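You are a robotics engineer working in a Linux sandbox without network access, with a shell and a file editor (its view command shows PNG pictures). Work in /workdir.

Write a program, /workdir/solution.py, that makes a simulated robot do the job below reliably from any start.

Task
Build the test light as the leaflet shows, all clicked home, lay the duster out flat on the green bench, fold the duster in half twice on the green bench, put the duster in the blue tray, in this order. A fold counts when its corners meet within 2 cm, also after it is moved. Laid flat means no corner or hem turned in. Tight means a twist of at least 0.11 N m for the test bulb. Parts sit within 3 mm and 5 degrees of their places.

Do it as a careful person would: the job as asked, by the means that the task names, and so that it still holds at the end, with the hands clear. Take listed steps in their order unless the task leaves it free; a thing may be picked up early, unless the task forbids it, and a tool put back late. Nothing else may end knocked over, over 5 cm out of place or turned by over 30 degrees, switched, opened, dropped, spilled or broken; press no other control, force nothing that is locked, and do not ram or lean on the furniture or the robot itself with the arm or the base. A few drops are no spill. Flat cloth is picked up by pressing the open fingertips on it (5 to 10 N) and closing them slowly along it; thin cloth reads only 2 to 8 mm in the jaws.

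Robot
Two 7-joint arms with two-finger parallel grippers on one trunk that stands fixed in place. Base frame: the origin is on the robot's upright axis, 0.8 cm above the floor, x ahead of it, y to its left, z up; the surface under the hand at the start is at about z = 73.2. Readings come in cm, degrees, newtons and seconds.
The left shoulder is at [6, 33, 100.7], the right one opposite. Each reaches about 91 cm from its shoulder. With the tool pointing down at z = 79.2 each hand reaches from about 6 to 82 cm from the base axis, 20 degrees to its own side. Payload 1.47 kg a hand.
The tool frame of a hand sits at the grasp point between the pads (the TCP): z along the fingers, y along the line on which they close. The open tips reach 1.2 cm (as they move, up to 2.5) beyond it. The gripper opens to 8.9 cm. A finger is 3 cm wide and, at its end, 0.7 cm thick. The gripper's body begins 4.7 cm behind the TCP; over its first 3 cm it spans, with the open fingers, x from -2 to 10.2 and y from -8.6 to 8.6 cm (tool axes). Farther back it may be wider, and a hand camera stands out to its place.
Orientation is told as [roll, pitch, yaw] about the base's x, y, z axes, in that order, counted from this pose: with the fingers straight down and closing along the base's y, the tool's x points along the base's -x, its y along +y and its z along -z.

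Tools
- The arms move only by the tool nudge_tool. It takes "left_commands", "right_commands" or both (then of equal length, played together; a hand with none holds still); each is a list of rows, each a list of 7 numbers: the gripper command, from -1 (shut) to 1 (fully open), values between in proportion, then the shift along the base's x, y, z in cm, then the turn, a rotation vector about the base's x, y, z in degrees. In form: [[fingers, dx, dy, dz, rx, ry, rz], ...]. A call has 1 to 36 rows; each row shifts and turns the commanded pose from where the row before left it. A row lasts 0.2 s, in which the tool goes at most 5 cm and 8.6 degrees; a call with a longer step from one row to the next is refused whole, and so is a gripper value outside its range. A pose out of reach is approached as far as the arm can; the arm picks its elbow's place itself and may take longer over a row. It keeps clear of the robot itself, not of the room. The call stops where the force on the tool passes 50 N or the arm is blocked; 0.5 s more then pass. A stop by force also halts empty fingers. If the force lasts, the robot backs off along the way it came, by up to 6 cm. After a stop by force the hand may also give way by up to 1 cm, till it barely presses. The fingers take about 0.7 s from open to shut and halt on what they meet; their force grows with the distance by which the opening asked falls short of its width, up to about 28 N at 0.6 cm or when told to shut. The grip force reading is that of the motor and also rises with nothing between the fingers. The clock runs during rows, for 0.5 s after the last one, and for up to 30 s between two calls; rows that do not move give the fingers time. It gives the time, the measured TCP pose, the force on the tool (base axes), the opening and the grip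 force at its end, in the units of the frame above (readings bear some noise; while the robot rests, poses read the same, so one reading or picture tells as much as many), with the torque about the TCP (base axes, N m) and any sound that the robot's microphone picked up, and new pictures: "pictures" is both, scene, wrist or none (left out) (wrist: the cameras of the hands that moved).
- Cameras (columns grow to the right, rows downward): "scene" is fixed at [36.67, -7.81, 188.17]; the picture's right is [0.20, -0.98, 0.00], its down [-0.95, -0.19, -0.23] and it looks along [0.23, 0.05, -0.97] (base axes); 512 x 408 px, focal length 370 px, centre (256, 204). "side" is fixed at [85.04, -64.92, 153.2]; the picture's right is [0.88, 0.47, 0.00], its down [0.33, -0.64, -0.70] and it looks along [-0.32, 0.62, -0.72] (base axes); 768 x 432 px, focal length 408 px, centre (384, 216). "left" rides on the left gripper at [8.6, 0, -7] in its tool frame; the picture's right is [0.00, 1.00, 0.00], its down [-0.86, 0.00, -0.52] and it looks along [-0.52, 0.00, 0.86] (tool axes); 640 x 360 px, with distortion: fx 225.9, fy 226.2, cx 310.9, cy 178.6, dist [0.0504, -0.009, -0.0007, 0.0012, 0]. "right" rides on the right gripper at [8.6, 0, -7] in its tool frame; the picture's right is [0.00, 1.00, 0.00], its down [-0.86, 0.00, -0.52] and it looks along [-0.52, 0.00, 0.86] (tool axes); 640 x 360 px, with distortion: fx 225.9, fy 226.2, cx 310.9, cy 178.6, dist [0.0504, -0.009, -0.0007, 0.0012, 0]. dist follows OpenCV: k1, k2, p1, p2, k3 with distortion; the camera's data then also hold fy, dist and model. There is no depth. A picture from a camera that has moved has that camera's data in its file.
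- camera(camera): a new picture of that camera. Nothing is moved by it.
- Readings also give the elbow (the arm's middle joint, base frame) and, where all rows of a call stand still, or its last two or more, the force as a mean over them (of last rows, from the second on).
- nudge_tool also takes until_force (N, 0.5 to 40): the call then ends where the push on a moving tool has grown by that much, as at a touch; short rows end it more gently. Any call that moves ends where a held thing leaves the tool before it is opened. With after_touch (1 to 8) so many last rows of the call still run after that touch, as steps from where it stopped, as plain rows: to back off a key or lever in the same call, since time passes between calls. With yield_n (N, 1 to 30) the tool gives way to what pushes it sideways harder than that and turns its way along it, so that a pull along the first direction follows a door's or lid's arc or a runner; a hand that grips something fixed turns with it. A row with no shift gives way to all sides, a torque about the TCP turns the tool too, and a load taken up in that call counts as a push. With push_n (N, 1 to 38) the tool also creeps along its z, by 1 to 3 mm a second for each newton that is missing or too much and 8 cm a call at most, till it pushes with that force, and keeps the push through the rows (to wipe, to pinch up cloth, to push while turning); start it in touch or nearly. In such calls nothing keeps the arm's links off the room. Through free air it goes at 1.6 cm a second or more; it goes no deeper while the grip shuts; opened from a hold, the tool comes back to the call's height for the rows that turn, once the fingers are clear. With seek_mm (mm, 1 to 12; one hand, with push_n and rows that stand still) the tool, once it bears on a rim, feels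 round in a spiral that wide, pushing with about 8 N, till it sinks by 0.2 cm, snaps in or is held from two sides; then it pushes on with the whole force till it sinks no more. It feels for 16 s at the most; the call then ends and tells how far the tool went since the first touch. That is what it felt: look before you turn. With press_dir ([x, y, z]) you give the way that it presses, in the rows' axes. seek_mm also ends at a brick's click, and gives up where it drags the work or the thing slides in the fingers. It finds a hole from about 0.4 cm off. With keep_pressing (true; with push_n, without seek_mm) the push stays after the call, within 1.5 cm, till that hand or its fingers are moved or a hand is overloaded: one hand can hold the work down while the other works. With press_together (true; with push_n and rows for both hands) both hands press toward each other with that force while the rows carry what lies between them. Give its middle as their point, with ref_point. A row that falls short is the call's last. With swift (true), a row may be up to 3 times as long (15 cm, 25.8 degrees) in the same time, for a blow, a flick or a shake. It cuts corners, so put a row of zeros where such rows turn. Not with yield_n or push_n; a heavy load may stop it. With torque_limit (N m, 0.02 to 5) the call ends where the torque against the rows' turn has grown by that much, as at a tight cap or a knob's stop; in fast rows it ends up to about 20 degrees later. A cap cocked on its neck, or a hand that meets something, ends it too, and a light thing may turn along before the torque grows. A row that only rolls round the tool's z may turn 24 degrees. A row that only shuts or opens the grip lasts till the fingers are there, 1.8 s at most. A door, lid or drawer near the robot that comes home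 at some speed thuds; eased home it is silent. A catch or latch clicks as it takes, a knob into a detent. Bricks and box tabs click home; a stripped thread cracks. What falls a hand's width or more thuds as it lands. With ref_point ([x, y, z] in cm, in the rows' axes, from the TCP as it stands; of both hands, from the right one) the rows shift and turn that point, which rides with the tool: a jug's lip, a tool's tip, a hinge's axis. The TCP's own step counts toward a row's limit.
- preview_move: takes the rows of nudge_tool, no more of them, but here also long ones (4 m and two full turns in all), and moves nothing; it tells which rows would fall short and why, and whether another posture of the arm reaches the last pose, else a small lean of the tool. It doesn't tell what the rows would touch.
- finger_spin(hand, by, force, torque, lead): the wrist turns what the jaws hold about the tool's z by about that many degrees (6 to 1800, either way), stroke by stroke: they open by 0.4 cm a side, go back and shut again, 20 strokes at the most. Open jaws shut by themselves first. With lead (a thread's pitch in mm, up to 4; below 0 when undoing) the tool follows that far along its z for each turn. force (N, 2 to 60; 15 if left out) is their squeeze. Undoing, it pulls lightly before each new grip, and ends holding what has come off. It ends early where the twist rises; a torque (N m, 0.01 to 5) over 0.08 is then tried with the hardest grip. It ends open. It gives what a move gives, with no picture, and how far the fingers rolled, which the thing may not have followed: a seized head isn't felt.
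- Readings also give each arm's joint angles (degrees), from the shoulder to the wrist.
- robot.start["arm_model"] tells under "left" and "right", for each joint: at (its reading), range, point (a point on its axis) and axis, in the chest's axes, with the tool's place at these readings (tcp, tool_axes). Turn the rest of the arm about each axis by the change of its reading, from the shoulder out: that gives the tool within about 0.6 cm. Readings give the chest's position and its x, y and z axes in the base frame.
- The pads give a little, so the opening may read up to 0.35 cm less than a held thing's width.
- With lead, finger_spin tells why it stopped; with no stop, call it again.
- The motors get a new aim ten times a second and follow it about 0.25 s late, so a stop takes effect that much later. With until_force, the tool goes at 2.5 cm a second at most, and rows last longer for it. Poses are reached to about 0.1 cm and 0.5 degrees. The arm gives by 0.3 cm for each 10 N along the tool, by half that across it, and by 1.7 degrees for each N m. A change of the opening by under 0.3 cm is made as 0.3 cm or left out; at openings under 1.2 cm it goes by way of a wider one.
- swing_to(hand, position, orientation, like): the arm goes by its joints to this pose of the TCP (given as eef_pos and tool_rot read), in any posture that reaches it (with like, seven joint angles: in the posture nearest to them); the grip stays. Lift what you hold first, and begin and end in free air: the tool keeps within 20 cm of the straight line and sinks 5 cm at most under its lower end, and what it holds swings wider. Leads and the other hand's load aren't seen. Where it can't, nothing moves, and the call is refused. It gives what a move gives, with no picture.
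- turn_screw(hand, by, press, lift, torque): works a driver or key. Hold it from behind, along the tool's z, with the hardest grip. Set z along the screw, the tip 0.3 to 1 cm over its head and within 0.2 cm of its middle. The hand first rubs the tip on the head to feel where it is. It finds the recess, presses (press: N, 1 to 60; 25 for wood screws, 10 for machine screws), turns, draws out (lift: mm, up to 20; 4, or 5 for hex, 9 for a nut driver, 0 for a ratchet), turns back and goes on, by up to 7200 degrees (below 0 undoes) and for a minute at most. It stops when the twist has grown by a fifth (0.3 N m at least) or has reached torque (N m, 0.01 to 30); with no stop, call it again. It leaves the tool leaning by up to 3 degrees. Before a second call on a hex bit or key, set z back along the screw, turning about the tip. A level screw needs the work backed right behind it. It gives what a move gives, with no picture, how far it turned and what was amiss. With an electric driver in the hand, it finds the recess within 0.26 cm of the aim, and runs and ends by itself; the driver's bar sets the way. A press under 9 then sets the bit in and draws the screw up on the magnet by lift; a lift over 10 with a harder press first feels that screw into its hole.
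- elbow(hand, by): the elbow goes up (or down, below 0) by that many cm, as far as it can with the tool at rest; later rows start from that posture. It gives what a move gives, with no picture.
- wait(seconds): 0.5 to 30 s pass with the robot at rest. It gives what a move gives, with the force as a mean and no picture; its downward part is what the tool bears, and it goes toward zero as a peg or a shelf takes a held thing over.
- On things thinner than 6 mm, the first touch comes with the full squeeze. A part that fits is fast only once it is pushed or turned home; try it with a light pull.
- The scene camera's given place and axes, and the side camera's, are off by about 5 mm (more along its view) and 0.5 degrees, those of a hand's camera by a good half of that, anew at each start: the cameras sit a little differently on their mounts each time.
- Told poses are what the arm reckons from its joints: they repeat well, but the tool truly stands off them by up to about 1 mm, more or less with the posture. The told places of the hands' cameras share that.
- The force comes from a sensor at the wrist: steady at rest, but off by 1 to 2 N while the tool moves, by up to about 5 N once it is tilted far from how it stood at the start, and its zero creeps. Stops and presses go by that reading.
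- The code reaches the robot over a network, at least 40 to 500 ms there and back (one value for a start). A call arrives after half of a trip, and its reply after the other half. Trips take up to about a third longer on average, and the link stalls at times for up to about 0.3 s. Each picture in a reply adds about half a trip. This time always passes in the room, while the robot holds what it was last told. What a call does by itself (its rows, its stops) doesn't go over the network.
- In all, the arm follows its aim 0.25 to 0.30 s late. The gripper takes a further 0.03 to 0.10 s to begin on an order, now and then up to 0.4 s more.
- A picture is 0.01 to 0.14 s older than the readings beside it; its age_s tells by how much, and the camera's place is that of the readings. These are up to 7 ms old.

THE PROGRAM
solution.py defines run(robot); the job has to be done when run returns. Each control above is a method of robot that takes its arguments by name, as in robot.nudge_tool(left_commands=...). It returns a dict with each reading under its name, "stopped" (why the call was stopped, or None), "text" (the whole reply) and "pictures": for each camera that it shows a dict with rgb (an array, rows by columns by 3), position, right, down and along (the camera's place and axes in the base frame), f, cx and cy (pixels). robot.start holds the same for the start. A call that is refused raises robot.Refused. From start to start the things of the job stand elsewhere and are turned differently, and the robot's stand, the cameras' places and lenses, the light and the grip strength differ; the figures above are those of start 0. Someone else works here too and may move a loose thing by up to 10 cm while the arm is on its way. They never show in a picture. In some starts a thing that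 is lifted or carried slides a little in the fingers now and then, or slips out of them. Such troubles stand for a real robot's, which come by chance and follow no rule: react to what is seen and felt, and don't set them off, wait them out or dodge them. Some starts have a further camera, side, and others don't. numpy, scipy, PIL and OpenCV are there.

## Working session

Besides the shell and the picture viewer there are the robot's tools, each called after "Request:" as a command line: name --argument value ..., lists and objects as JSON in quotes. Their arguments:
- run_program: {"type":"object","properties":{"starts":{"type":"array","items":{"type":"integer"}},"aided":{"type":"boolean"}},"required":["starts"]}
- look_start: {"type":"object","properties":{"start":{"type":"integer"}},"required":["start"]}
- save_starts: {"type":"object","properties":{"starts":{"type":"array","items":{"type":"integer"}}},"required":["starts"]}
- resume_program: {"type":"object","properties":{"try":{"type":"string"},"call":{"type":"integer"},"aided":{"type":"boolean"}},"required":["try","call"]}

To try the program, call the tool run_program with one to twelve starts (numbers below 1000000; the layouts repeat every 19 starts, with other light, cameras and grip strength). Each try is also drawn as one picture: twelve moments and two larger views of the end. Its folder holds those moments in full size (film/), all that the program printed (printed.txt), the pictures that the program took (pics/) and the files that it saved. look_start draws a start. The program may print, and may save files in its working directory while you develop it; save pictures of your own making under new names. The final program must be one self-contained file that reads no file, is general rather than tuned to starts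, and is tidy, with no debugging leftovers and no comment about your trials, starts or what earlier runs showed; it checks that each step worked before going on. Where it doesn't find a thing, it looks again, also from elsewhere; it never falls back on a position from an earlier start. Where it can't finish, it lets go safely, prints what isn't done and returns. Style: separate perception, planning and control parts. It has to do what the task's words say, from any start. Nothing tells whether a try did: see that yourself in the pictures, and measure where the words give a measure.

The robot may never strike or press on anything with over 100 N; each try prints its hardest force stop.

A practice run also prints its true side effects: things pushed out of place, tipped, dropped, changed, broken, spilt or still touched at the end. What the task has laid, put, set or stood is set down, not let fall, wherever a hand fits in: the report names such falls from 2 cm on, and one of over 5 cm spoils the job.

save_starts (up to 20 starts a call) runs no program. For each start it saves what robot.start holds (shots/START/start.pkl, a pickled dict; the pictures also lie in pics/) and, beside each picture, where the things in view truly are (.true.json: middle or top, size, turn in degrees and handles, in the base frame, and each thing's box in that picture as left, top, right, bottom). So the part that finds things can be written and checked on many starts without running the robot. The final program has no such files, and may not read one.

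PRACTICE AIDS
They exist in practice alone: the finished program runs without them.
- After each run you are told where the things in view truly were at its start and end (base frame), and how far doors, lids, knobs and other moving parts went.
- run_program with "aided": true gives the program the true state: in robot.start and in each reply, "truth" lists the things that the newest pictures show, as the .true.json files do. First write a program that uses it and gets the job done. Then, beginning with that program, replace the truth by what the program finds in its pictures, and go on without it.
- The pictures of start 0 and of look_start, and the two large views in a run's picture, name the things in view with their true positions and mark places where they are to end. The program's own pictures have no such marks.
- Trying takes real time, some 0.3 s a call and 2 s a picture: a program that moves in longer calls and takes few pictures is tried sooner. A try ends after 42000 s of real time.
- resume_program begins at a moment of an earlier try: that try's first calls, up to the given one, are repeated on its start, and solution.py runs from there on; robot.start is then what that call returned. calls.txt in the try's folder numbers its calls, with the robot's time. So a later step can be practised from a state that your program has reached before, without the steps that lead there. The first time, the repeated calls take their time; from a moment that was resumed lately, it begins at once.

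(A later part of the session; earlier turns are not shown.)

View /workdir/view/a.png

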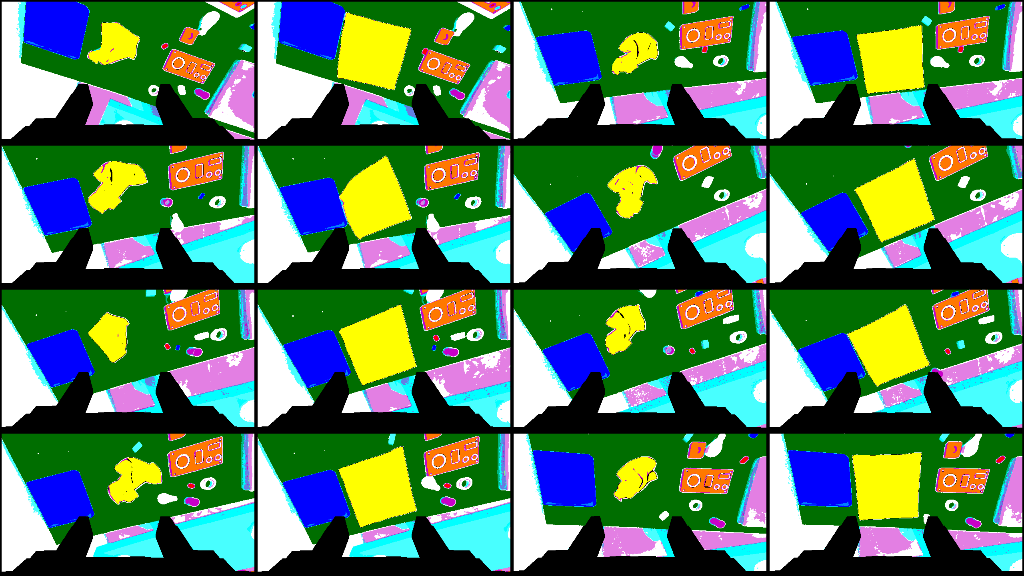

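```bash
cd /workdir && python - <<'E'
import sys; sys.path.insert(0,'/workdir/dev'); from ed import *
s=open('src/30_cloth.py').read()
s+='''def is_flat(duster):
    """Whether the duster has its full size everywhere and four sharp corners."""
    if duster.area < 0.945 * DUSTER_SIDE ** 2:
        return False
    widths = np.diff([duster.spans(axis) for axis in duster.axes()])
    sharpness = [duster.sharpness[length(duster.points - corner) < 0.6].max() for corner in duster.corners().reshape(4, 2)]
    return widths.min() > 0.955 * DUSTER_SIDE and min(sharpness) > 0.33


def is_folded(duster, folds):
    """Whether the duster has the shape that the folds give it; each is the direction in which its crease lies."""
    if not folds:
        return is_flat(duster)
    sizes = np.array([DUSTER_SIDE / 2, DUSTER_SIDE / len(folds)])
    if abs(duster.area / sizes.prod() - 1) > 0.2:
        return False
    excess = np.diff([duster.spans(axis) for axis in duster.axes(folds[0])])[..., 0] - sizes[:, None]
    return excess.min() > -2 and excess.max() < 2


'''
open('src/30_cloth.py','w').write(s)
open('src/55_fold.py','w').write('''def cloth_poses(space, hand, tips, attitudes, opening, leans=0.0, margin=0.5):
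    """The easiest poses, and their cost, that bring the fingertips' lowest edge through the points.

    `attitudes` offers an azimuth, a lean and a cost for the whole way; `leans` adds a lean for each point.
    """
    leans, options = np.broadcast_to(leans, (len(tips), 2)), []
    for azimuth, lean, _ in attitudes:
        rotations = np.array([attitude(azimuth, lean + more) for more in leans])
        options.append(tips_at(tips + UP * PAD_HALF_WIDTH * np.abs(rotations[:, 2, :1]), rotations, opening))
    choice, cost = space.best(hand, options, [cost for *_, cost in attitudes], opening, margin)
    return None if choice is None else options[choice], cost


def pinch_attitudes(*sides):
    """Attitudes with the camera on one of these sides and both fingertips at the same height."""
    return [(bearing(side), side * lean, abs(lean) / 4) for side in sides for lean in (0, 7, -7, 14, -14, 21, -21, 28)]


def plan_tug(space, hand, duster, way, goal):
    """Poses that press on the duster's corner that points that way, and drag it to the goal or as near as is clear."""
    liking = duster.points @ unit(way) + 10 * duster.sharpness
    for _ in range(6):
        index = np.argmax(liking)
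        start = duster.points[index] + 1.2 * duster.inward[index]
        liking[length(duster.points - start) < 2.5] = -np.inf
        outward = heading(hand.outward(start))
        attitudes = [(bearing(goal - start) + flip + angle, outward * lean, abs(angle) / 30 + abs(lean) / 8)
                     for flip in (0, 180) for angle in (0, 30, -30, 60, -60, 90) for lean in (0, 12, -12, 24, -24, 36)]
        for share in (1, 0.9, 0.8, 0.6):
            way_along = np.linspace(start, start + share * (goal - start), 6)
            tips = at_height(way_along[[0, *range(6), -1]], [7] + [0.4] * 6 + [7])
            poses, _ = cloth_poses(space, hand, tips, attitudes, TUG_OPENING, margin=0.8)
            if poses is not None:
                return poses[[0, 1, -2, -1]]
    raise Mishap("there is no room to drag it")


@dataclass
class Lay:
    """How hands pinch up the duster and lay it down again. Each station has a pose for each hand."""

    hands: tuple
    stations: np.ndarray
    along: np.ndarray
    width: float
    cost: float


def plan_fold(scene, space, hands, corners, insets, width):
    """The easiest fold in half of a duster with these corners, or None.

    The hands pinch the crease, each at its inset from the left edge, and lift it until both halves hang.
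    Then they draw it along as they lower it. The half that ends on top gains some length in that, so it is given less.
    """
    best, hang = None, (DUSTER_SIDE - width) / 2
    left, right = corners.mean(0)
    across = unit(left - right)
    for sign, back in itertools.product((1, -1), (6, 3, 9, 0)):
        along = sign * np.array([across[1], -across[0]])
        runs, heights, leans = np.array([(back, 0.4, 0), (back, hang + 1.5, 0), (0, hang + 1.5, 0), (4, hang - 0.8, 0),
                                         (8, hang - 3.7, 9), (12, 3.5, 21), (15, 0.3, 30), (19, 6, 30)]).T
        swept = np.linspace(left, right, 15)[:, None] + (np.arange(18)[:, None] - back) * along
        room = min(space.tree.query(at_height(swept, 0.5))[0].min(), swept[..., 0].min() - scene.low[0] - 3)
        if room < 0.3:
            continue
        sides = [across * np.sign(across[1])] if len(hands) > 1 else [across, -across]
        ways, cost = [], abs(back - 6) / 6 + max(2 - room, 0)
        for hand, inset in zip(hands, insets):
            pinch = left + (right - left) * inset - along * TOP_LAYER_GAIN / 2
            tips = at_height(pinch + (runs[:, None] - back) * along, heights)
            way, effort = cloth_poses(space, hand, tips, pinch_attitudes(*sides), width, -leans[:, None] * along)
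            ways, cost = ways + [way], cost + effort
        if cost < (best.cost if best else np.inf):
            best = Lay(hands, np.stack(ways, 1), along, width, cost)
    return best


def plan_first_fold(scene, space, hands, corners):
    return plan_fold(scene, space, hands, corners, (0.088, 0.912), 5.5)


def folding_place(scene, hands):
    """Where between the board and the tray the open duster is easiest to fold."""
    space, square = scene.space(), np.array([[(-1, 1), (-1, -1)], [(1, 1), (1, -1)]]) * DUSTER_SIDE / 2
    roomiest = np.array([scene.low[0] + 21, (BOARD_SIZE[1] / 2 + scene.tray[1, 3] - TRAY_SIDE / 2) / 2])
    costs = {}
    for offset in itertools.product((0, -3, 3, 6), (0, 1.5)):
        lay = plan_first_fold(scene, space, hands, square + roomiest + offset)
        costs[offset] = (lay.cost if lay else 100) + length(offset) / 2
    return roomiest + min(costs, key=costs.get)


def plan_stow(scene, hand, duster, folds):
    """The poses that pinch and lift the folded duster, and those that lay it in the tray with its hems trailing."""
    space, width, hang = scene.space(), 6.5, 5.7
    along, across = duster.axes(folds[0])
    pinch = duster.middle + 2.2 * along - 1.5 * duster.axes(folds[1])[0]
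    runs, heights = np.array([(-6.5, hang + 5), (-6.5, hang + 0.7), (-2.5, hang - 1.2), (1.5, 0.4 * hang), (3, 0.6)]).T
    best, lowest = None, np.inf
    for side in (1, -1):
        lift, cost = cloth_poses(space, hand, at_height([pinch] * 2, [0.4, hang + 5]), pinch_attitudes(side * across), width)
        for yaw in bearing(scene.tray[:3, 0]) + np.arange(0, 360, 90) if lift is not None else ():
            swivel = wrap(yaw - bearing(along))
            tips = at_height(scene.tray[:2, 3] + runs[:, None] * heading(yaw), heights + TRAY_FLOOR)
            held = (*azimuth_and_lean(turn(UP * swivel) @ lift[0, :3, :3]), cost + abs(swivel) / 60)
            lay, total = cloth_poses(space, hand, tips, [held], width)
            if total < lowest:
                best, lowest = Lay((hand,), np.concatenate([lift, lay])[:, None], heading(yaw), width, total), total
    return best


''')
sub('10','DUSTER_SIDE = 27.4\n','DUSTER_SIDE = 27.4\nTOP_LAYER_GAIN = 1.1\nTUG_OPENING = 1.5\n')
sub('10','BOARD = slab(*BOARD_SIZE[:2], 0, BOARD_SIZE[2])\n','BOARD = slab(*BOARD_SIZE[:2], 0, BOARD_SIZE[2])\nTRAY = slab(TRAY_SIDE, TRAY_SIDE, 0, TRAY_HEIGHT)\nTRAY_SKIN = skin(fence(TRAY_SIDE - 1, TRAY_SIDE - 1, 0.5, 0, TRAY_HEIGHT), 0.6)\n')
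sub('28','''def find_clutter(views, known, low, high):
    """Points on whatever stands on the bench besides the known pieces: all space through which no green is seen."""''','''def find_clutter(views, known, low, high, ground=("green",)):
    """Points on whatever stands on the bench besides the known pieces: all space through which no ground is seen."""''')
sub('28','''        layers.append(np.dstack([view.colours["green"], ''','''        layers.append(np.dstack([sum(view.colours[name] for name in ground), ''')
sub('28','''        self.poses, self.fitted = {}, []
''','''        self.poses, self.fitted, self.tray = {}, [], None
''')
sub('28','''    def space(self, without=(), board=True):
        parts = [apply(pose, part.skin) for part, pose in self.poses.items() if part not in without]
        return Space(np.concatenate([self.clutter] + parts + [BOARD_SKIN] * board), self.high[1] - 0.5)
''','''    def update_tray(self, views):
        """Finds the tray, and the clutter apart from the duster."""
        outline = Outline.find(views, "blue", TRAY_HEIGHT, (self.low[0], 0), self.high + 3)
        if not outline or abs(outline.area / TRAY_SIDE ** 2 - 1) > 0.2:
            raise Mishap("the tray isn't seen")
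        middle = cv2.minAreaRect(outline.points.astype(np.float32))[0]
        self.tray = pose_of(at_height(middle, 0), turn(UP * outline.yaw))
        self.clutter = find_clutter(views, self.pieces() + [apply(self.tray, TRAY)], self.low, self.high, ("green", "yellow"))

    def space(self, without=(), board=True):
        things = [apply(pose, part.skin) for part, pose in self.poses.items() if part not in without]
        things += [] if self.tray is None else [apply(self.tray, TRAY_SKIN)]
        return Space(np.concatenate([self.clutter] + things + [BOARD_SKIN] * board), self.high[1] - 0.5)
''')
sub('70','''        hand.frame, hand.is_calibrated = hand.frame @ board, True
''','''        hand.frame, hand.is_calibrated = hand.frame @ board, True
        if not self.other(hand).is_calibrated:
            self.other(hand).frame = hand.frame
''')
open('src/80_duster.py','w').write('''class Folder:
    """Lays the duster out flat, folds it twice and puts it in the tray. It looks at the duster before each step."""

    TUGS = np.array([(1, 1), (-1, -1), (1, -1), (-1, 1)])

    def __init__(self, cell):
        self.cell, self.scene, self.hand = cell, cell.scene, cell.use(cell.left)
        self.folds, self.tugs = [], 0
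        self.survey()
        self.place = self.last_seen = folding_place(self.scene, cell.hands)

    def survey(self):
        """Looks over the bench between the board and the wall."""
        views, wall = [], self.scene.high[1]
        for x, y in ((0, 8), (14, 27), (-10, 30), (-3, wall - 15), (8, wall - 20), (-12, wall - 20)):
            try:
                views.append(self.cell.look(self.hand, slab(24, 24, 0, 1) + (x, y, 0), 34))
                if len(views) > 3:
                    return self.scene.update_tray(views)
            except Mishap as mishap:
                print(f"Looking for the tray: {mishap}.")
        raise Failure("the blue tray is nowhere to be seen")

    def finish(self):
        for _ in self.cell.rounds(45):
            try:
                duster = self.look()
                if not is_folded(duster, self.folds):
                    self.folds = []
                    self.spread(duster)
                elif not self.folds:
                    self.fold_first(duster)
                elif len(self.folds) == 1:
                    self.fold_second(duster)
                elif not self.is_in_tray(duster.points):
                    self.stow(duster)
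                else:
                    return
            except Mishap as mishap:
                print(f"The duster: {mishap}; looking again.")
                for hand in self.cell.hands:
                    hand.let_go()
        raise Failure("the duster won't take its shape")

    def is_in_tray(self, places):
        return np.abs(apply(inverse(self.scene.tray), at_height(places, 0))).max() < TRAY_SIDE / 2

    def level(self):
        """The height of the duster's outline."""
        return 0.15 + 0.2 * len(self.folds) + TRAY_FLOOR * self.is_in_tray(self.last_seen)

    def look(self):
        """The duster's outline, from above the place where it should be or else from wherever it is found."""
        hand, side = self.cell.use(self.hand), (34, 30, 19)[len(self.folds)]
        elsewhere = iter([self.place, self.scene.tray[:2, 3], (10, 10), (-10, 10), (15, 40)])
        for _ in range(8):
            view = self.cell.look(hand, slab(side, side, 0, 0) + at_height(self.last_seen, 0), 5 + side)
            duster = Outline.find([view], "yellow", self.level(), (self.scene.low[0], -10), (30, self.scene.high[1]))
            self.last_seen = duster.middle if duster else next(elsewhere, self.place)
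            if duster and duster.is_whole:
                return duster
            side = min(side + 3, 40)
        raise Failure("the duster is nowhere to be seen")

    def check_unmoved(self, hand, duster):
        hand.rest()
        if not duster.is_seen_in(hand.view(), "yellow", self.level()):
            raise Mishap("it has moved")

    def spread(self, duster):
        """Drags the next corner out; what trails behind it is drawn flat."""
        way = self.TUGS[self.tugs % 4]
        self.tugs += 1
        self.tug(duster, way, self.place + way * (16.5, 13.5))

    def tug(self, duster, way, goal):
        hand, space = self.hand, self.scene.space()
        above, start, end, clear = plan_tug(space, hand, duster, way, goal)
        hand.travel(space, above, TUG_OPENING)
        hand.move(start, step=2.5)
        count = int(length((end - start)[:3, 3]) / 2) + 1
        steps = [np.zeros(3)] * 3 + [(end - start)[:3, 3] / count] * count
        Team(hand).play([[hand.row(np.eye(4), pose_of(step))] for step in steps], push_n=4)
        hand.move(raised(hand.pose, 2), clear, step=3)
        self.last_seen = self.place

    def fold_first(self, duster):
        """Folds the flat duster with both hands, or drags it toward its place if they can't do that where it is."""
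        lay = plan_first_fold(self.scene, self.scene.space(), self.cell.hands, duster.corners())
        if lay:
            self.fold(duster, lay)
        else:
            goals = self.place + self.TUGS * DUSTER_SIDE / 2
            lags = [goal @ way - (duster.points @ way).max() for goal, way in zip(goals, self.TUGS)]
            self.tug(duster, self.TUGS[np.argmax(lags)], goals[np.argmax(lags)])

    def fold_second(self, duster):
        to_left_hems = duster.axes(self.folds[0])[1]
        lay = plan_fold(self.scene, self.scene.space(), (self.hand,), duster.corners(to_left_hems), (0.41,), 6.5)
        if not lay:
            raise Failure("there is no room for the second fold")
        self.fold(duster, lay)

    def fold(self, duster, lay):
        team = self.pinch(duster, lay, 6, (0.1, 0.62))
        team.move(*lay.stations[1:3], step=2.5)
        team.move(*lay.stations[3:-1], step=1.5)
        self.folds.append(lay.along)
        self.last_seen = lay.stations[-2, :, :2, 3].mean(0) - 6 * lay.along
        team.fingers(1.3, 2.2, 3, 3, 3, 3, shift=at_height(0.5 * lay.along, 0.3))
        team.move(lay.stations[-1], opening=3)

    def stow(self, duster):
        lay = plan_stow(self.scene, self.hand, duster, self.folds)
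        if not lay:
            raise Failure("the tray is out of reach")
        team = self.pinch(duster, lay, 12, (0.4, 0.8))
        team.move(*lay.stations[1:3], step=2.5)
        team.move(*lay.stations[3:], step=1.5)
        self.last_seen = self.scene.tray[:2, 3]
        team.fingers(0, 0, *np.linspace(1.3, lay.width, 6), push_n=6)
        team.move([raised(self.hand.pose, 6)], opening=lay.width, step=2)

    def pinch(self, duster, lay, push, thickness):
        """Pinches up a pleat with each hand. Its thickness tells whether all layers are cleanly in the fingers."""
        space = self.scene.space()
        for hand, pose in zip(lay.hands, lay.stations[0]):
            self.cell.parked = [other for other in self.cell.parked if other is not hand]
            hand.travel(space, raised(pose, 5), lay.width)
        self.check_unmoved(self.hand, duster)
        waiting = dict(zip(lay.hands, lay.stations[0]))
        for offset in (0, 0.3, -0.3, 0.55, -0.55):
            team = Team(*waiting)
            team.move([shifted(pose, offset * pose[:3, 1]) for pose in waiting.values()], step=2.5)
            team.fingers(lay.width, lay.width, *np.linspace(lay.width, 1.2, 7), 0, push_n=push)
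            waiting = {hand: pose for hand, pose in waiting.items() if not thickness[0] < hand.opening < thickness[1]}
            if not waiting:
                return Team(*lay.hands)
            team = Team(*waiting)
            team.fingers(*np.linspace(1.3, lay.width, 6), push_n=push)
            team.move([raised(pose, 2.5) for pose in waiting.values()], opening=lay.width)
        raise Mishap("it can't be pinched")


''')
open('src/90_run.py','w').write('''def do_job(cell, to_do):
    """Works through the job and strikes each finished step off the list."""
    cell.find_bench()
    cell.use(cell.left)
    builder = Builder(cell)
    for part in KIT:
        builder.fit(part)
        to_do.pop(0)
    Folder(cell).finish()
    to_do.pop(0)


def run(robot):
    cell = Workcell(Link(robot))
    to_do = [f"fit the {part.name}" for part in KIT] + ["lay the duster flat, fold it twice and put it in the tray"]
    try:
        do_job(cell, to_do)
    except (Failure, Mishap) as trouble:
        print(f"Stopped because {trouble}. Not done: {'; '.join(to_do)}.")
    for hand in cell.hands if cell.scene else ():
        try:
            hand.let_go()
            cell.park(hand)
        except Mishap as mishap:
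            print(f"The {hand.side} hand isn't parked: {mishap}.")
''')
sub('75','''        self.hand, self.doubted, self.heard = self.main, [], 0''','''        self.hand, self.doubted, self.heard = cell.use(self.main), [], 0''')
s=open('dev/trace.py').read()
s+='''
def corners(F): return apply(inverse(F),TRUTH['duster']['own_corners'])
def gaps(F):
    C=corners(F); return np.sort([length(a-b) for a,b in itertools.combinations(C,2)])
_TOP=[0]; LAST=[None]
after(Hand,'view',lambda h,v:LAST.__setitem__(0,v))
def looked(f,d):
    v=LAST[0]; n=len(f.folds); half=(24,18,12)[n]; c=f.place if n==0 else d.middle; k=128/half; F=f.hand.frame
    im=v.sample(v.rgb,at_height(grid(c-half,c+half-1/k,1/k),f.level()))[::-1,::-1,::-1].copy(); C=corners(F)
    for i,p in enumerate(C): cv2.circle(im,(int((c[1]+half-p[1])*k),int((c[0]+half-p[0])*k)),2,[(0,0,255),(255,0,0),(0,0,0),(255,255,255)][i],1)
    G=gaps(F); tag='%d #%d f%d %.2f'%(start_id(),_N[0],n,[TRUTH['duster']['lies_open'],G[1],G[-1]][n]); cv2.putText(im,tag,(3,250),0,.5,(255,255,255),1); cv2.imwrite('top%02d.png'%_TOP[0],im); _TOP[0]+=1
    more=''
    if n: A=d.axes(f.folds[0]); more='%s %s %s'%(np.diff(d.spans(A[0]))[[0,-1],0].round(1),np.diff(d.spans(A[1]))[[0,-1],0].round(1),((C[:,:2]-d.middle)@A.T).round(1).tolist())
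    log('look',tag,'v%d'%_V[0],int(is_folded(d,f.folds)),'a%.2f'%(d.area/DUSTER_SIDE**2*2**n),d.middle.round(1),more)
    save_state(f.cell,'c%d'%_N[0],dict(folds=f.folds,tugs=f.tugs,place=f.place,last_seen=f.last_seen))
after(Folder,'look',looked)
after(Folder,'__init__',lambda f,x,c:log('folder #%d'%_N[0],f.place,f.scene.tray[:2,3],f.scene.low,f.scene.high))
after(Team,'fingers',lambda t,x,*a,**k:'push_n' in k and a[-1]==0 and len(a)>5 and log(' pinch #%d'%_N[0],[(h.side[0],h.opening) for h in t.hands]))
after(Folder,'pinch',lambda f,x,d,lay,*a:log(' lay',lay.along.round(1),[(int(azimuth_and_lean(p)[0]),int(180.5-tilt_of(p))) for p in lay.stations[0]],'c%.1f'%lay.cost))
'''
s=s.replace("def save_state(c,name):","def save_state(c,name,folder=None):").replace("sounds=c.link.sounds,","sounds=c.link.sounds,tray=c.scene.tray,folder=folder,").replace("log('STATE',","folder or log('STATE',").replace("c.link.sounds+=d['sounds'];","c.link.sounds+=d['sounds']; S.tray=d.get('tray'); c.folder=d.get('folder');")
open('dev/trace.py','w').write(s)
s=open('dev/fake.py').read().replace("S=C.scene=Scene.__new__(Scene);","S=C.scene=Scene.__new__(Scene); S.tray=None;").replace("S=c.scene=Scene.__new__(Scene);","S=c.scene=Scene.__new__(Scene); S.tray=d.get('tray');")
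open('dev/fake.py','w').write(s)
E
./build.sh dev/trace.py; cat > dev/fold0.py <<'E'
import sys; sys.path.insert(0,'dev'); from fake import *
def rect(c,a,b,yaw):
    P=grid(c-25,c+25,.125); return Outline(P,np.all(np.abs((P-c)@turn(UP*yaw)[:2,:2])<[a/2,b/2],-1),np.ones(P.shape[:2],bool))
def show(l): return 'NONE' if not l else '%d%s c%.1f'%(bearing(l.along),[int(180.5-tilt_of(p)) for p in l.stations[0]],l.cost)
for k in map(int,sys.argv[1:]):
    R=Fake(k); C=Workcell(Link(R)); F=true_frame(shot_truth(k))
    for h in C.hands: h.frame=F; h.is_calibrated=True; h.view=lambda:None
    S=C.scene=Scene.__new__(Scene); S.low=np.array([-23,-60.]); S.high=np.array([47,68.]); S.poses={p:TIGHT_BULB if p is BULB else p.seat for p in KIT}; S.tray=pose_of([-3,55.5,0])
    S.clutter=skin([slab(4.4,4.4,0,4)+[12.3,5.3,0],np.r_[box((24,-20,0),(34,26,7)),box((31,-20,7),(34,26,27))]],.9)
    t=time.time(); c=folding_place(S,C.hands); out=[k,'%.0fs'%(time.time()-t),c]; sp=S.space()
    for yaw in (0,8,-8):
        d=rect(c,27.4,27.4,yaw); l1=plan_first_fold(S,sp,C.hands,d.corners()); out+=['|',show(l1)]
        if not l1: continue
        d=rect(l1.stations[-2,:,:2,3].mean(0)-6*l1.along,13.6,27.4,yaw); l2=plan_fold(S,sp,(C.left,),d.corners(d.axes(l1.along)[1]),(.41,),6.5); out+=[show(l2)]
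        if not l2: continue
        d=rect(l2.stations[-2,:,:2,3].mean(0)-6*l2.along,13.6,13.6,yaw); out+=[show(plan_stow(S,C.left,d,[l1.along,l2.along]))]
    print(*out,flush=True)
E
export OMP_NUM_THREADS=1; (python dev/fold0.py 0 1 2 3 4 5 6 7 8 9 >/tmp/a.txt 2>&1 & python dev/fold0.py 10 11 12 13 14 15 16 17 18 > /tmp/b.txt 2>&1; wait); cat /tmp/a.txt /tmp/b.txt | sed 's/\[0\]//g; s/\[0, 0\]//g' | cut -c1-220
```

```text
0 1s [-2.   27.25] | 180[7, 0] c3.0 -90 c0.0 180 c0.0 | -172[14, 0] c5.8 98 c0.5 180 c0.1 | 172 c0.6 -98 c0.0 180 c0.1
1 1s [-2.   27.25] | NONE | NONE | NONE
2 1s [-2.   27.25] | 180[7, 0] c4.9 90 c0.5 180 c0.0 | NONE | 172 c1.5 81 c0.5 180 c0.1
3 1s [-2.   27.25] | NONE | NONE | NONE
4 1s [-2.   27.25] | 180[14, 0] c4.7 90 c0.5 180 c0.0 | -172[21, 0] c7.0 98 c0.5 180 c0.1 | 172[7, 0] c2.8 81 c0.5 180 c0.1
5 1s [-5.   27.25] | 0 c3.2 -90 c0.6 0 c0.1 | 7[0, 14] c7.8 98 c0.8 0 c0.3 | -7 c0.8 81 c0.5 0 c0.3
6 1s [-2.   28.75] | 180[14, 0] c5.3 -90[7] c3.6 180 c0.0 | -172[21, 7] c9.8 -81[7] c2.7 180 c0.1 | NONE
7 1s [-2.   27.25] | NONE | NONE | -7[14, 14] c10.8 -98 c0.5 180 c4.2
8 1s [-2.   27.25] | 180[14, 0] c6.7 90 c0.5 180 c0.0 | NONE | 172[7, 0] c3.4 81 c0.5 180 c0.1
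9 1s [-2.   27.25] | 180 c1.5 -90 c0.0 180 c0.0 | -172[7, 7] c4.8 98 c0.5 180 c0.2 | 172 c0.7 -98 c0.0 180 c0.2
10 1s [-2.   27.25] | 180[7, 0] c2.2 -90 c0.5 180 c0.0 | -172[14, 0] c5.0 98 c0.5 180 c0.1 | 172 c0.1 -98 c0.0 180 c0.1
11 1s [-2.   27.25] | 180 c2.2 90 c0.5 180 c0.0 | -172[14, 0] c4.1 98 c0.5 180 c0.1 | 172 c0.6 -98 c0.0 180 c0.1
12 1s [-2.   27.25] | NONE | NONE | NONE
13 1s [-2.   27.25] | NONE | NONE | NONE
14 1s [-2.   27.25] | 180[7, 0] c3.5 90 c0.5 180 c0.0 | NONE | 172[7, 0] c2.8 81 c0.5 180 c0.1
15 1s [-2.   27.25] | 180[0, 7] c3.1 90 c0.5 180 c0.0 | -172[14, 7] c7.4 98 c0.5 180 c0.1 | 172 c1.1 -98 c0.0 180 c0.1
16 1s [-2.   27.25] | NONE | NONE | NONE
17 1s [-2.   27.25] | 180 c2.1 90 c0.5 180 c0.0 | -172[21, 7] c8.4 98 c0.5 180 c0.1 | 172 c1.8 -98 c0.0 180 c0.1
18 1s [-2.   27.25] | 180 c1.2 90 c0.5 180 c0.0 | -172[7, 0] c3.6 98 c0.5 180 c0.1 | 172 c0.9 81 c0.5 180 c0.1
```

```bash
cd /workdir && python - <<'E'
s=open('dev/fold0.py').read()
i=s.index('for k in map'); j=s.index('    t=time.time()')
body=s[s.index('\n',i)+1:j]
open('dev/fold0.py','w').write(s[:i]+'def setup(k):\n'+body+'    return C,S\nfor k in map(int,sys.argv[1:]):\n    C,S=setup(k)\n'+s[j:])
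E
cat > /tmp/a.py <<'E'
import sys; sys.path.insert(0,'dev'); from fold0 import *
np.set_printoptions(precision=1)
for k in (2,1,3,12,13,16):
  C,S=setup(k); sp=S.space(); back=6; hang=11; along=np.array([-1.,0])*(1 if k!=12 else -1)
  runs, heights, leans = np.array([(back, 0.4, 0), (back, hang + 1.5, 0), (0, hang + 1.5, 0), (4, hang - 0.8, 0),(8, hang - 3.7, 9), (12, 3.5, 21), (15, 0.3, 30), (19, 6, 30)]).T
  for h,y in zip(C.hands,(38.5,16)):
    P=tips_at(at_height(np.array([-2,y])+(runs[:,None]-back)*along,heights),np.array([attitude(90,-l*along) for l in leans]),5.5); q,ok=h.arm.solve(h.frame@P)
    print(k,h.side[0],h.shoulder[:2].round(),sp.strain(h,P),q[:,3].round().astype(int),'el',sp.elbow_room(h,q).min().round(),'cl',sp.clearance(P,5.5).min().round(1))
E
python /tmp/a.py
```

```text
2 l [-46.  33.] [ 0.  0.  0.  0.  0.  1. inf inf] [134 129 116 126 145 159 171 182] el 28.0 cl 2.9
2 r [-43. -33.] [0. 0. 0. 0. 0. 0. 0. 0.] [ 84  79  61  75  95 108 112 117] el 57.0 cl 2.6
1 l [-41.  14.] [0.  0.  0.  0.  0.  0.3 0.4 1.4] [131 126 115 124 141 152 152 162] el 33.0 cl 2.9
1 r [-46. -52.] [inf inf inf inf inf inf 1.  0.2] [27 25 25 25 25 29 46 55] el 59.0 cl 2.6
3 l [-69.  33.] [0.  0.  inf 0.1 0.  0.  0.  0. ] [ 71  65  25  57  92 118 130 139] el 30.0 cl 2.9
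3 r [-61. -32.] [inf inf inf inf 1.4 0.  0.  0. ] [28 25 25 25 42 79 91 98] el 57.0 cl 2.6
12 l [-38.  51.] [0.1 0.  inf 0.1 0.  0.  0.  0. ] [147 142 153 147 133 112  93  78] el 12.0 cl 2.9
12 r [-51. -14.] [0.  0.  0.  0.  0.  1.3 inf inf] [104 100 113 106  86  44  26  25] el 55.0 cl 1.7
13 l [-49.  36.] [0.  0.  0.  0.  0.  1.1 inf inf] [129 124 110 121 141 160 170 180] el 29.0 cl 2.9
13 r [-55. -30.] [0.1 0.8 inf inf 0.  0.  0.  0. ] [ 57  47  25  36  77  98 106 112] el 56.0 cl 2.6
16 l [-39.  31.] [0.1 0.  0.  0.  0.8 inf inf inf] [147 142 130 140 158 174 184 196] el 23.0 cl 2.9
16 r [-53. -33.] [0.8 inf inf inf 0.  0.  0.  0. ] [ 47  30  25  28  70  92 100 106] el 57.0 cl 2.6
```

```bash
cd /workdir && python - <<'E'
import sys; sys.path.insert(0,'/workdir/dev'); from ed import *
block('55','def cloth_poses(','def pinch_attitudes','''def cloth_poses(space, hand, tips, attitudes, opening, leans=0.0, margin=0.5):
    """The easiest poses that bring the fingertips' lowest edge through the points, or None, and their cost.

    `attitudes` offers an azimuth, a lean and a cost for the whole way; `leans` adds a lean for each point.
    Off the surface, the hand leans further where that eases its reach.
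    """
    best, lowest, easings = None, np.inf, np.array([0, 8, -8, 16, -16, 26, -26, 38])
    leans = leans + easings[:, None, None] * heading(hand.outward(tips)) * (tips[:, 2:] != PRESS_HEIGHT)
    for azimuth, lean, cost in sorted(attitudes, key=lambda offer: offer[2]):
        if cost >= lowest:
            break
        rotations = np.array([[attitude(azimuth, lean + more) for more in row] for row in leans])
        poses = tips_at(tips + UP * PAD_HALF_WIDTH * np.abs(rotations[..., 2, :1]), rotations, opening)
        costs = space.strain(hand, poses.reshape(-1, 4, 4)).reshape(poses.shape[:2]) + np.abs(easings)[:, None] / 12
        poses = poses[np.argmin(costs, 0), np.arange(len(tips))]
        cost += costs.min(0).sum() / 2
        gap = space.clearance(poses, opening).min() if cost < lowest else 0
        if gap > margin and cost + 3 * max(1.2 - gap, 0) < lowest:
            best, lowest = poses, cost + 3 * max(1.2 - gap, 0)
    return best, lowest


''')
sub('10','TUG_OPENING = 1.5\n','TUG_OPENING = 1.5\nPRESS_HEIGHT = 0.4  # From here the fingertips feel their way down onto the cloth.\n')
sub('55','[7] + [0.4] * 6 + [7]','[7] + [PRESS_HEIGHT] * 6 + [7]')
sub('55','[0.4, hang + 5]','[PRESS_HEIGHT, hang + 5]')
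block('55','    for sign, back in','        swept =','''    runs, heights, leans = np.array([(0, hang + 1.5, 0), (4, hang - 0.8, 0), (8, hang - 3.7, 9), (12, 3.5, 21),
                                     (15, 1.2, 30), (18.5, 6, 20)]).T
    for sign, back in itertools.product((1, -1), (6, 3, 9, 0, 12, 15)):
        along = sign * np.array([across[1], -across[0]])
''')
sub('55','''            tips = at_height(pinch + (runs[:, None] - back) * along, heights)
            way, effort = cloth_poses(space, hand, tips, pinch_attitudes(*sides), width, -leans[:, None] * along)''','''            tips = at_height(pinch + np.outer([0, 0, *(runs - back)], along), [PRESS_HEIGHT, heights[0], *heights])
            way, effort = cloth_poses(space, hand, tips, pinch_attitudes(*sides), width, np.outer([0, 0, *leans], -along))''')
E
./build.sh; export OMP_NUM_THREADS=1; (python dev/fold0.py 1 2 3 5 6 7 >/tmp/a.txt 2>&1 & python dev/fold0.py 8 12 13 14 15 16 > /tmp/b.txt 2>&1; wait); cat /tmp/a.txt /tmp/b.txt | sed 's/\[0\]//g; s/\[0, 0\]//g' | cut -c1-220
```

```text
1 8s [-2.   27.25] | NONE | NONE | NONE
2 4s [-2.   27.25] | 180 c2.2 -90 c0.5 180 c0.0 | 7 c3.5 98 c0.5 0 c0.1 | 172 c1.3 -98 c0.2 180 c0.1
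3 11s [-5.   28.75] | 180[0, 14] c5.7 -90 c0.0 180 c1.7 | -172[0, 21] c10.0 98 c0.5 180 c1.8 | 172[0, 7] c4.2 -98 c0.0 180 c1.8
5 4s [-2.   27.25] | 0 c0.9 90 c0.5 0 c0.1 | 7 c1.8 98 c0.5 0 c0.2 | -7 c0.2 81 c0.5 0 c0.2
6 4s [-2.   27.25] | 0 c2.2 90 c0.5 0 c0.0 | 7 c2.9 98 c0.5 0 c0.2 | -7 c1.4 81 c0.5 0 c0.2
7 5s [-2.   27.25] | 0 c2.1 90 c0.6 0 c2.3 | 7 c3.3 -81 c0.5 0 c2.5 | -7 c1.2 81 c0.5 0 c2.5
8 4s [-2.   27.25] | 0 c2.8 90 c0.5 0 c0.0 | -172 c3.4 98 c0.5 180 c0.1 | 172 c1.8 -98 c0.5 180 c0.1
12 5s [-2.   27.25] | 0 c2.3 90 c0.5 0 c1.7 | 7 c3.2 98 c0.6 0 c1.9 | -7 c1.3 81 c0.5 0 c1.9
13 8s [-2.   27.25] | 180 c3.9 -90 c0.5 180 c0.0 | -172 c5.2 98 c0.5 180 c0.1 | 172 c2.1 -98 c0.2 180 c0.1
14 3s [-2.   27.25] | 0 c1.0 90 c0.5 0 c0.0 | 7 c1.5 98 c0.5 0 c0.1 | 172 c0.7 -98 c0.2 180 c0.1
15 6s [-2.   27.25] | 180 c1.0 -90 c0.5 180 c0.0 | -172 c2.0 98 c0.5 180 c0.1 | 172 c0.4 -98 c0.2 180 c0.1
16 9s [-2.   27.25] | 180 c6.6 90 c0.5 180 c0.0 | -172[0, 7] c9.8 98 c0.6 180 c0.3 | 172 c4.7 -98 c0.6 180 c0.3
```

```bash
cd /workdir && cat > /tmp/a.py <<'E'
import sys; sys.path.insert(0,'dev'); from fold0 import *
np.set_printoptions(precision=1)
C,S=setup(1); sp=S.space(); h=C.right
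for x,y in ((-5,16),(-7,16),(-7,14.5),(-7,17.5),(-8,15)):
    P=tips_at([x,y,1],np.array([attitude(90,(0,l)) for l in (14,21,28,35,42)]),5.5); print(x,y,sp.strain(h,P),h.arm.solve(h.frame@P)[0][:,3],sp.clearance(P,5.5))
E
python /tmp/a.py
```

```text
-5 16 [inf  1.  0.  0.  0.] [27.6 45.9 59.7 67.6 72.1] [ 0.6 -0.3 -0.7 -1.3 -2.1]
-7 16 [inf 0.3 0.  0.  0. ] [27.1 54.3 65.5 72.5 76.3] [ 2.   1.4  0.6 -0.1 -0.3]
-7 14.5 [1. 0. 0. 0. 0.] [46.  61.6 71.  77.1 80.2] [ 1.4  0.7 -0.1 -0.3 -0.4]
-7 17.5 [inf 1.1 0.  0.  0. ] [30.  44.6 59.2 67.4 72. ] [ 3.   2.   1.4  0.4 -0.3]
-8 15 [0.9 0.  0.  0.  0. ] [47.  62.3 71.7 77.7 80.8] [2.5 1.7 0.9 0.5 0. ]
```

```bash
cd /workdir && python - <<'E'
import sys; sys.path.insert(0,'/workdir/dev'); from ed import *
sub('55','itertools.product((0, -3, 3, 6), (0, 1.5))','itertools.product((0, -3, -5, 3), (0, 1.5, -1.5))')
sub('55','scene.low[0] + 21,','scene.low[0] + 19.5,')
sub('55','- scene.low[0] - 3)','- scene.low[0] - 1)')
sub('55','''    costs = {}
    for offset in itertools.product((0, -3, -5, 3), (0, 1.5, -1.5)):
        lay = plan_first_fold(scene, space, hands, square + roomiest + offset)
        costs[offset] = (lay.cost if lay else 100) + length(offset) / 2
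    return roomiest + min(costs, key=costs.get)
''','''    best, lowest = roomiest, np.inf
    for offset in itertools.product((0, -3, -5, 3), (0, 1.5, -1.5)):
        lay = length(offset) < lowest and plan_first_fold(scene, space, hands, square + roomiest + offset)
        if lay and lay.cost + length(offset) < lowest:
            best, lowest = roomiest + offset, lay.cost + length(offset)
    return best
''')
sub('28','''        middle = cv2.minAreaRect(outline''','''        self.low[0] = bench_extent(views)[0][0]
        middle = cv2.minAreaRect(outline''')
sub('28','"""Finds the tray, and the clutter apart from the duster."""','"""Finds the tray, the front edge of the bench, and the clutter apart from the duster."""')
sub('80','(self.scene.low[0], -10)','(self.scene.low[0] - 4, -10)')
sub('80','plan_tug(space, hand, duster, way, goal)','plan_tug(space, hand, duster, way, np.maximum(goal, self.scene.low + 1.7))')
E
cat > dev/w1.py <<'E'
RESUME=None; LIMIT[0]=3300
_run=run
def run(robot):
    try:
        if not RESUME: return _run(robot)
        c=load_state(robot,'/workdir/runs/'+RESUME+'.state')
        if c.folder: f=Folder.__new__(Folder); f.cell,f.scene,f.hand=c,c.scene,c.left; f.__dict__.update(c.folder)
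        else:
            b=Builder(c)
            for p in KIT:
                if p not in c.scene.fitted: b.fit(p)
            f=Folder(c)
        f.finish()
    except Exception as e: log('EXC',traceback.format_exc()[-600:])
E
sed -i "s/^RESUME=[^;]*;/RESUME='039_start17\/x';/" dev/w1.py; cat > dev/c1.py <<'E'
LIMIT[0]=1500
def run(robot):
    try:
        c=Workcell(Link(robot)); c.find_bench(); Folder(c).finish()
    except Exception as e: log('EXC',traceback.format_exc()[-600:])
E
./build.sh dev/trace.py dev/c1.py; python - <<'E'
import sys; sys.path.insert(0,'dev'); from pv import *
for k in range(19):
    T=shot_truth(k); F=true_frame(T); print(k,[apply(inverse(F),T[n]['centre'])[:2].round().astype(int).tolist() for n in TN.values() if n in T and apply(inverse(F),T[n]['centre'])[1]>10],end='; ')
E
```

```text
0 [[-10, 15], [-3, 11]]; 1 [[5, 12]]; 2 [[-12, 17], [1, 11], [-5, 13], [9, 16]]; 3 [[-9, 19], [4, 12]]; 4 [[-11, 17], [14, 19]]; 5 [[-13, 12], [9, 20]]; 6 [[18, 10], [8, 11], [-6, 20]]; 7 [[-12, 14]]; 8 [[-11, 14], [11, 13]]; 9 [[-16, 14]]; 10 [[5, 13]]; 11 [[-9, 12]]; 12 [[5, 14]]; 13 [[-11, 18], [18, 14], [6, 11]]; 14 [[9, 14]]; 15 [[12, 12], [18, 16]]; 16 [[6, 13], [-11, 23], [-4, 12], [17, 12]]; 17 [[11, 13], [-11, 11]]; 18 [[-1, 12], [-7, 13]]; 
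```

```bash
cd /workdir && sed -i "s/^RESUME=[^;]*;/RESUME=None;/; s/LIMIT\[0\]=3300/LIMIT[0]=2700/" dev/w1.py; ./build.sh dev/trace.py dev/w1.py; cat > /tmp/a.py <<'E'
import sys; sys.path.insert(0,'dev'); from fold0 import *
for k in (1,4,5):
  C,S=setup(k); V=[loadv(f) for f in sorted(glob.glob(f'runs/039_start{k}/v/*top.pkl'))]; cl=S.clutter; S.update_tray(V[:4]); S.clutter=cl; c=folding_place(S,C.hands); print(S.tray[:3,3],S.low,c)
  for i,v in enumerate(V[:4]):
    d=Outline.find([v],'yellow',.15,(-28,0),(26,68)); w=Folder.TUGS[i]; t=time.time(); P=plan_tug(S.space(),C.left,d,w,np.maximum(c+w*(16.5,13.5),S.low+1.7)); print(P[1:3,:2,3].round(1).tolist(),tilt_of(P),d.is_seen_in(v,'yellow',.15),d.is_seen_in(V[i+1],'yellow',.15),is_folded(d,[]),'%.1f'%(time.time()-t))
E
python /tmp/a.py
```

```text
[-2.25 54.81  0.  ] [-22. -60.] [-7.5  25.41]
[[4.1, 38.9], [9.0, 38.9]] [180. 180. 180. 180.] True False False 0.0
[[6.5, 20.3], [-19.3, 12.0]] [156. 156. 156. 156.] True False False 0.4
[[3.6, 20.5], [9.0, 11.9]] [180. 180. 180. 180.] True False False 0.0
[[-10.2, 31.9], [-19.8, 39.2]] [168. 168. 168. 168.] True False False 0.1
[-3.46 54.69  0.  ] [-23.5 -60. ] [-4.   26.84]
[[7.4, 36.6], [12.5, 40.3]] [180. 180. 180. 180.] True False False 0.0
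[[10.0, 20.4], [-20.5, 13.3]] [180. 180. 180. 180.] True False False 0.0
[[2.2, 20.0], [12.5, 13.3]] [180. 180. 180. 180.] True False False 0.0
[[-11.8, 28.3], [-20.0, 40.1]] [168. 168. 168. 168.] True False False 0.1
[-2.94 54.56  0.  ] [-23. -60.] [-3.5  26.78]
[[4.2, 29.5], [13.0, 40.3]] [180. 180. 180. 180.] True False False 0.0
[[-9.3, 28.6], [-19.5, 13.1]] [168. 168. 168. 168.] True False False 0.1
[[6.1, 14.2], [12.5, 13.5]] [168. 168. 168. 168.] True False False 0.1
[[-12.9, 34.4], [-19.0, 40.2]] [156. 156. 156. 156.] True False False 0.3
```

```bash
cd /workdir && python -c "
import sys; sys.path.insert(0,'dev'); from pv import *
T=shot_truth(4); print(T['green bench'],T['blue tray'])"
```

```text
{'name': 'green bench', 'top': [63.7, -33.4, 74.2], 'size': [171.0, 68.0], 'yaw': -93.0} {'name': 'blue tray', 'top': [51.9, 40.6, 74.6], 'size': [19.0, 19.0], 'yaw': -93.0}
```

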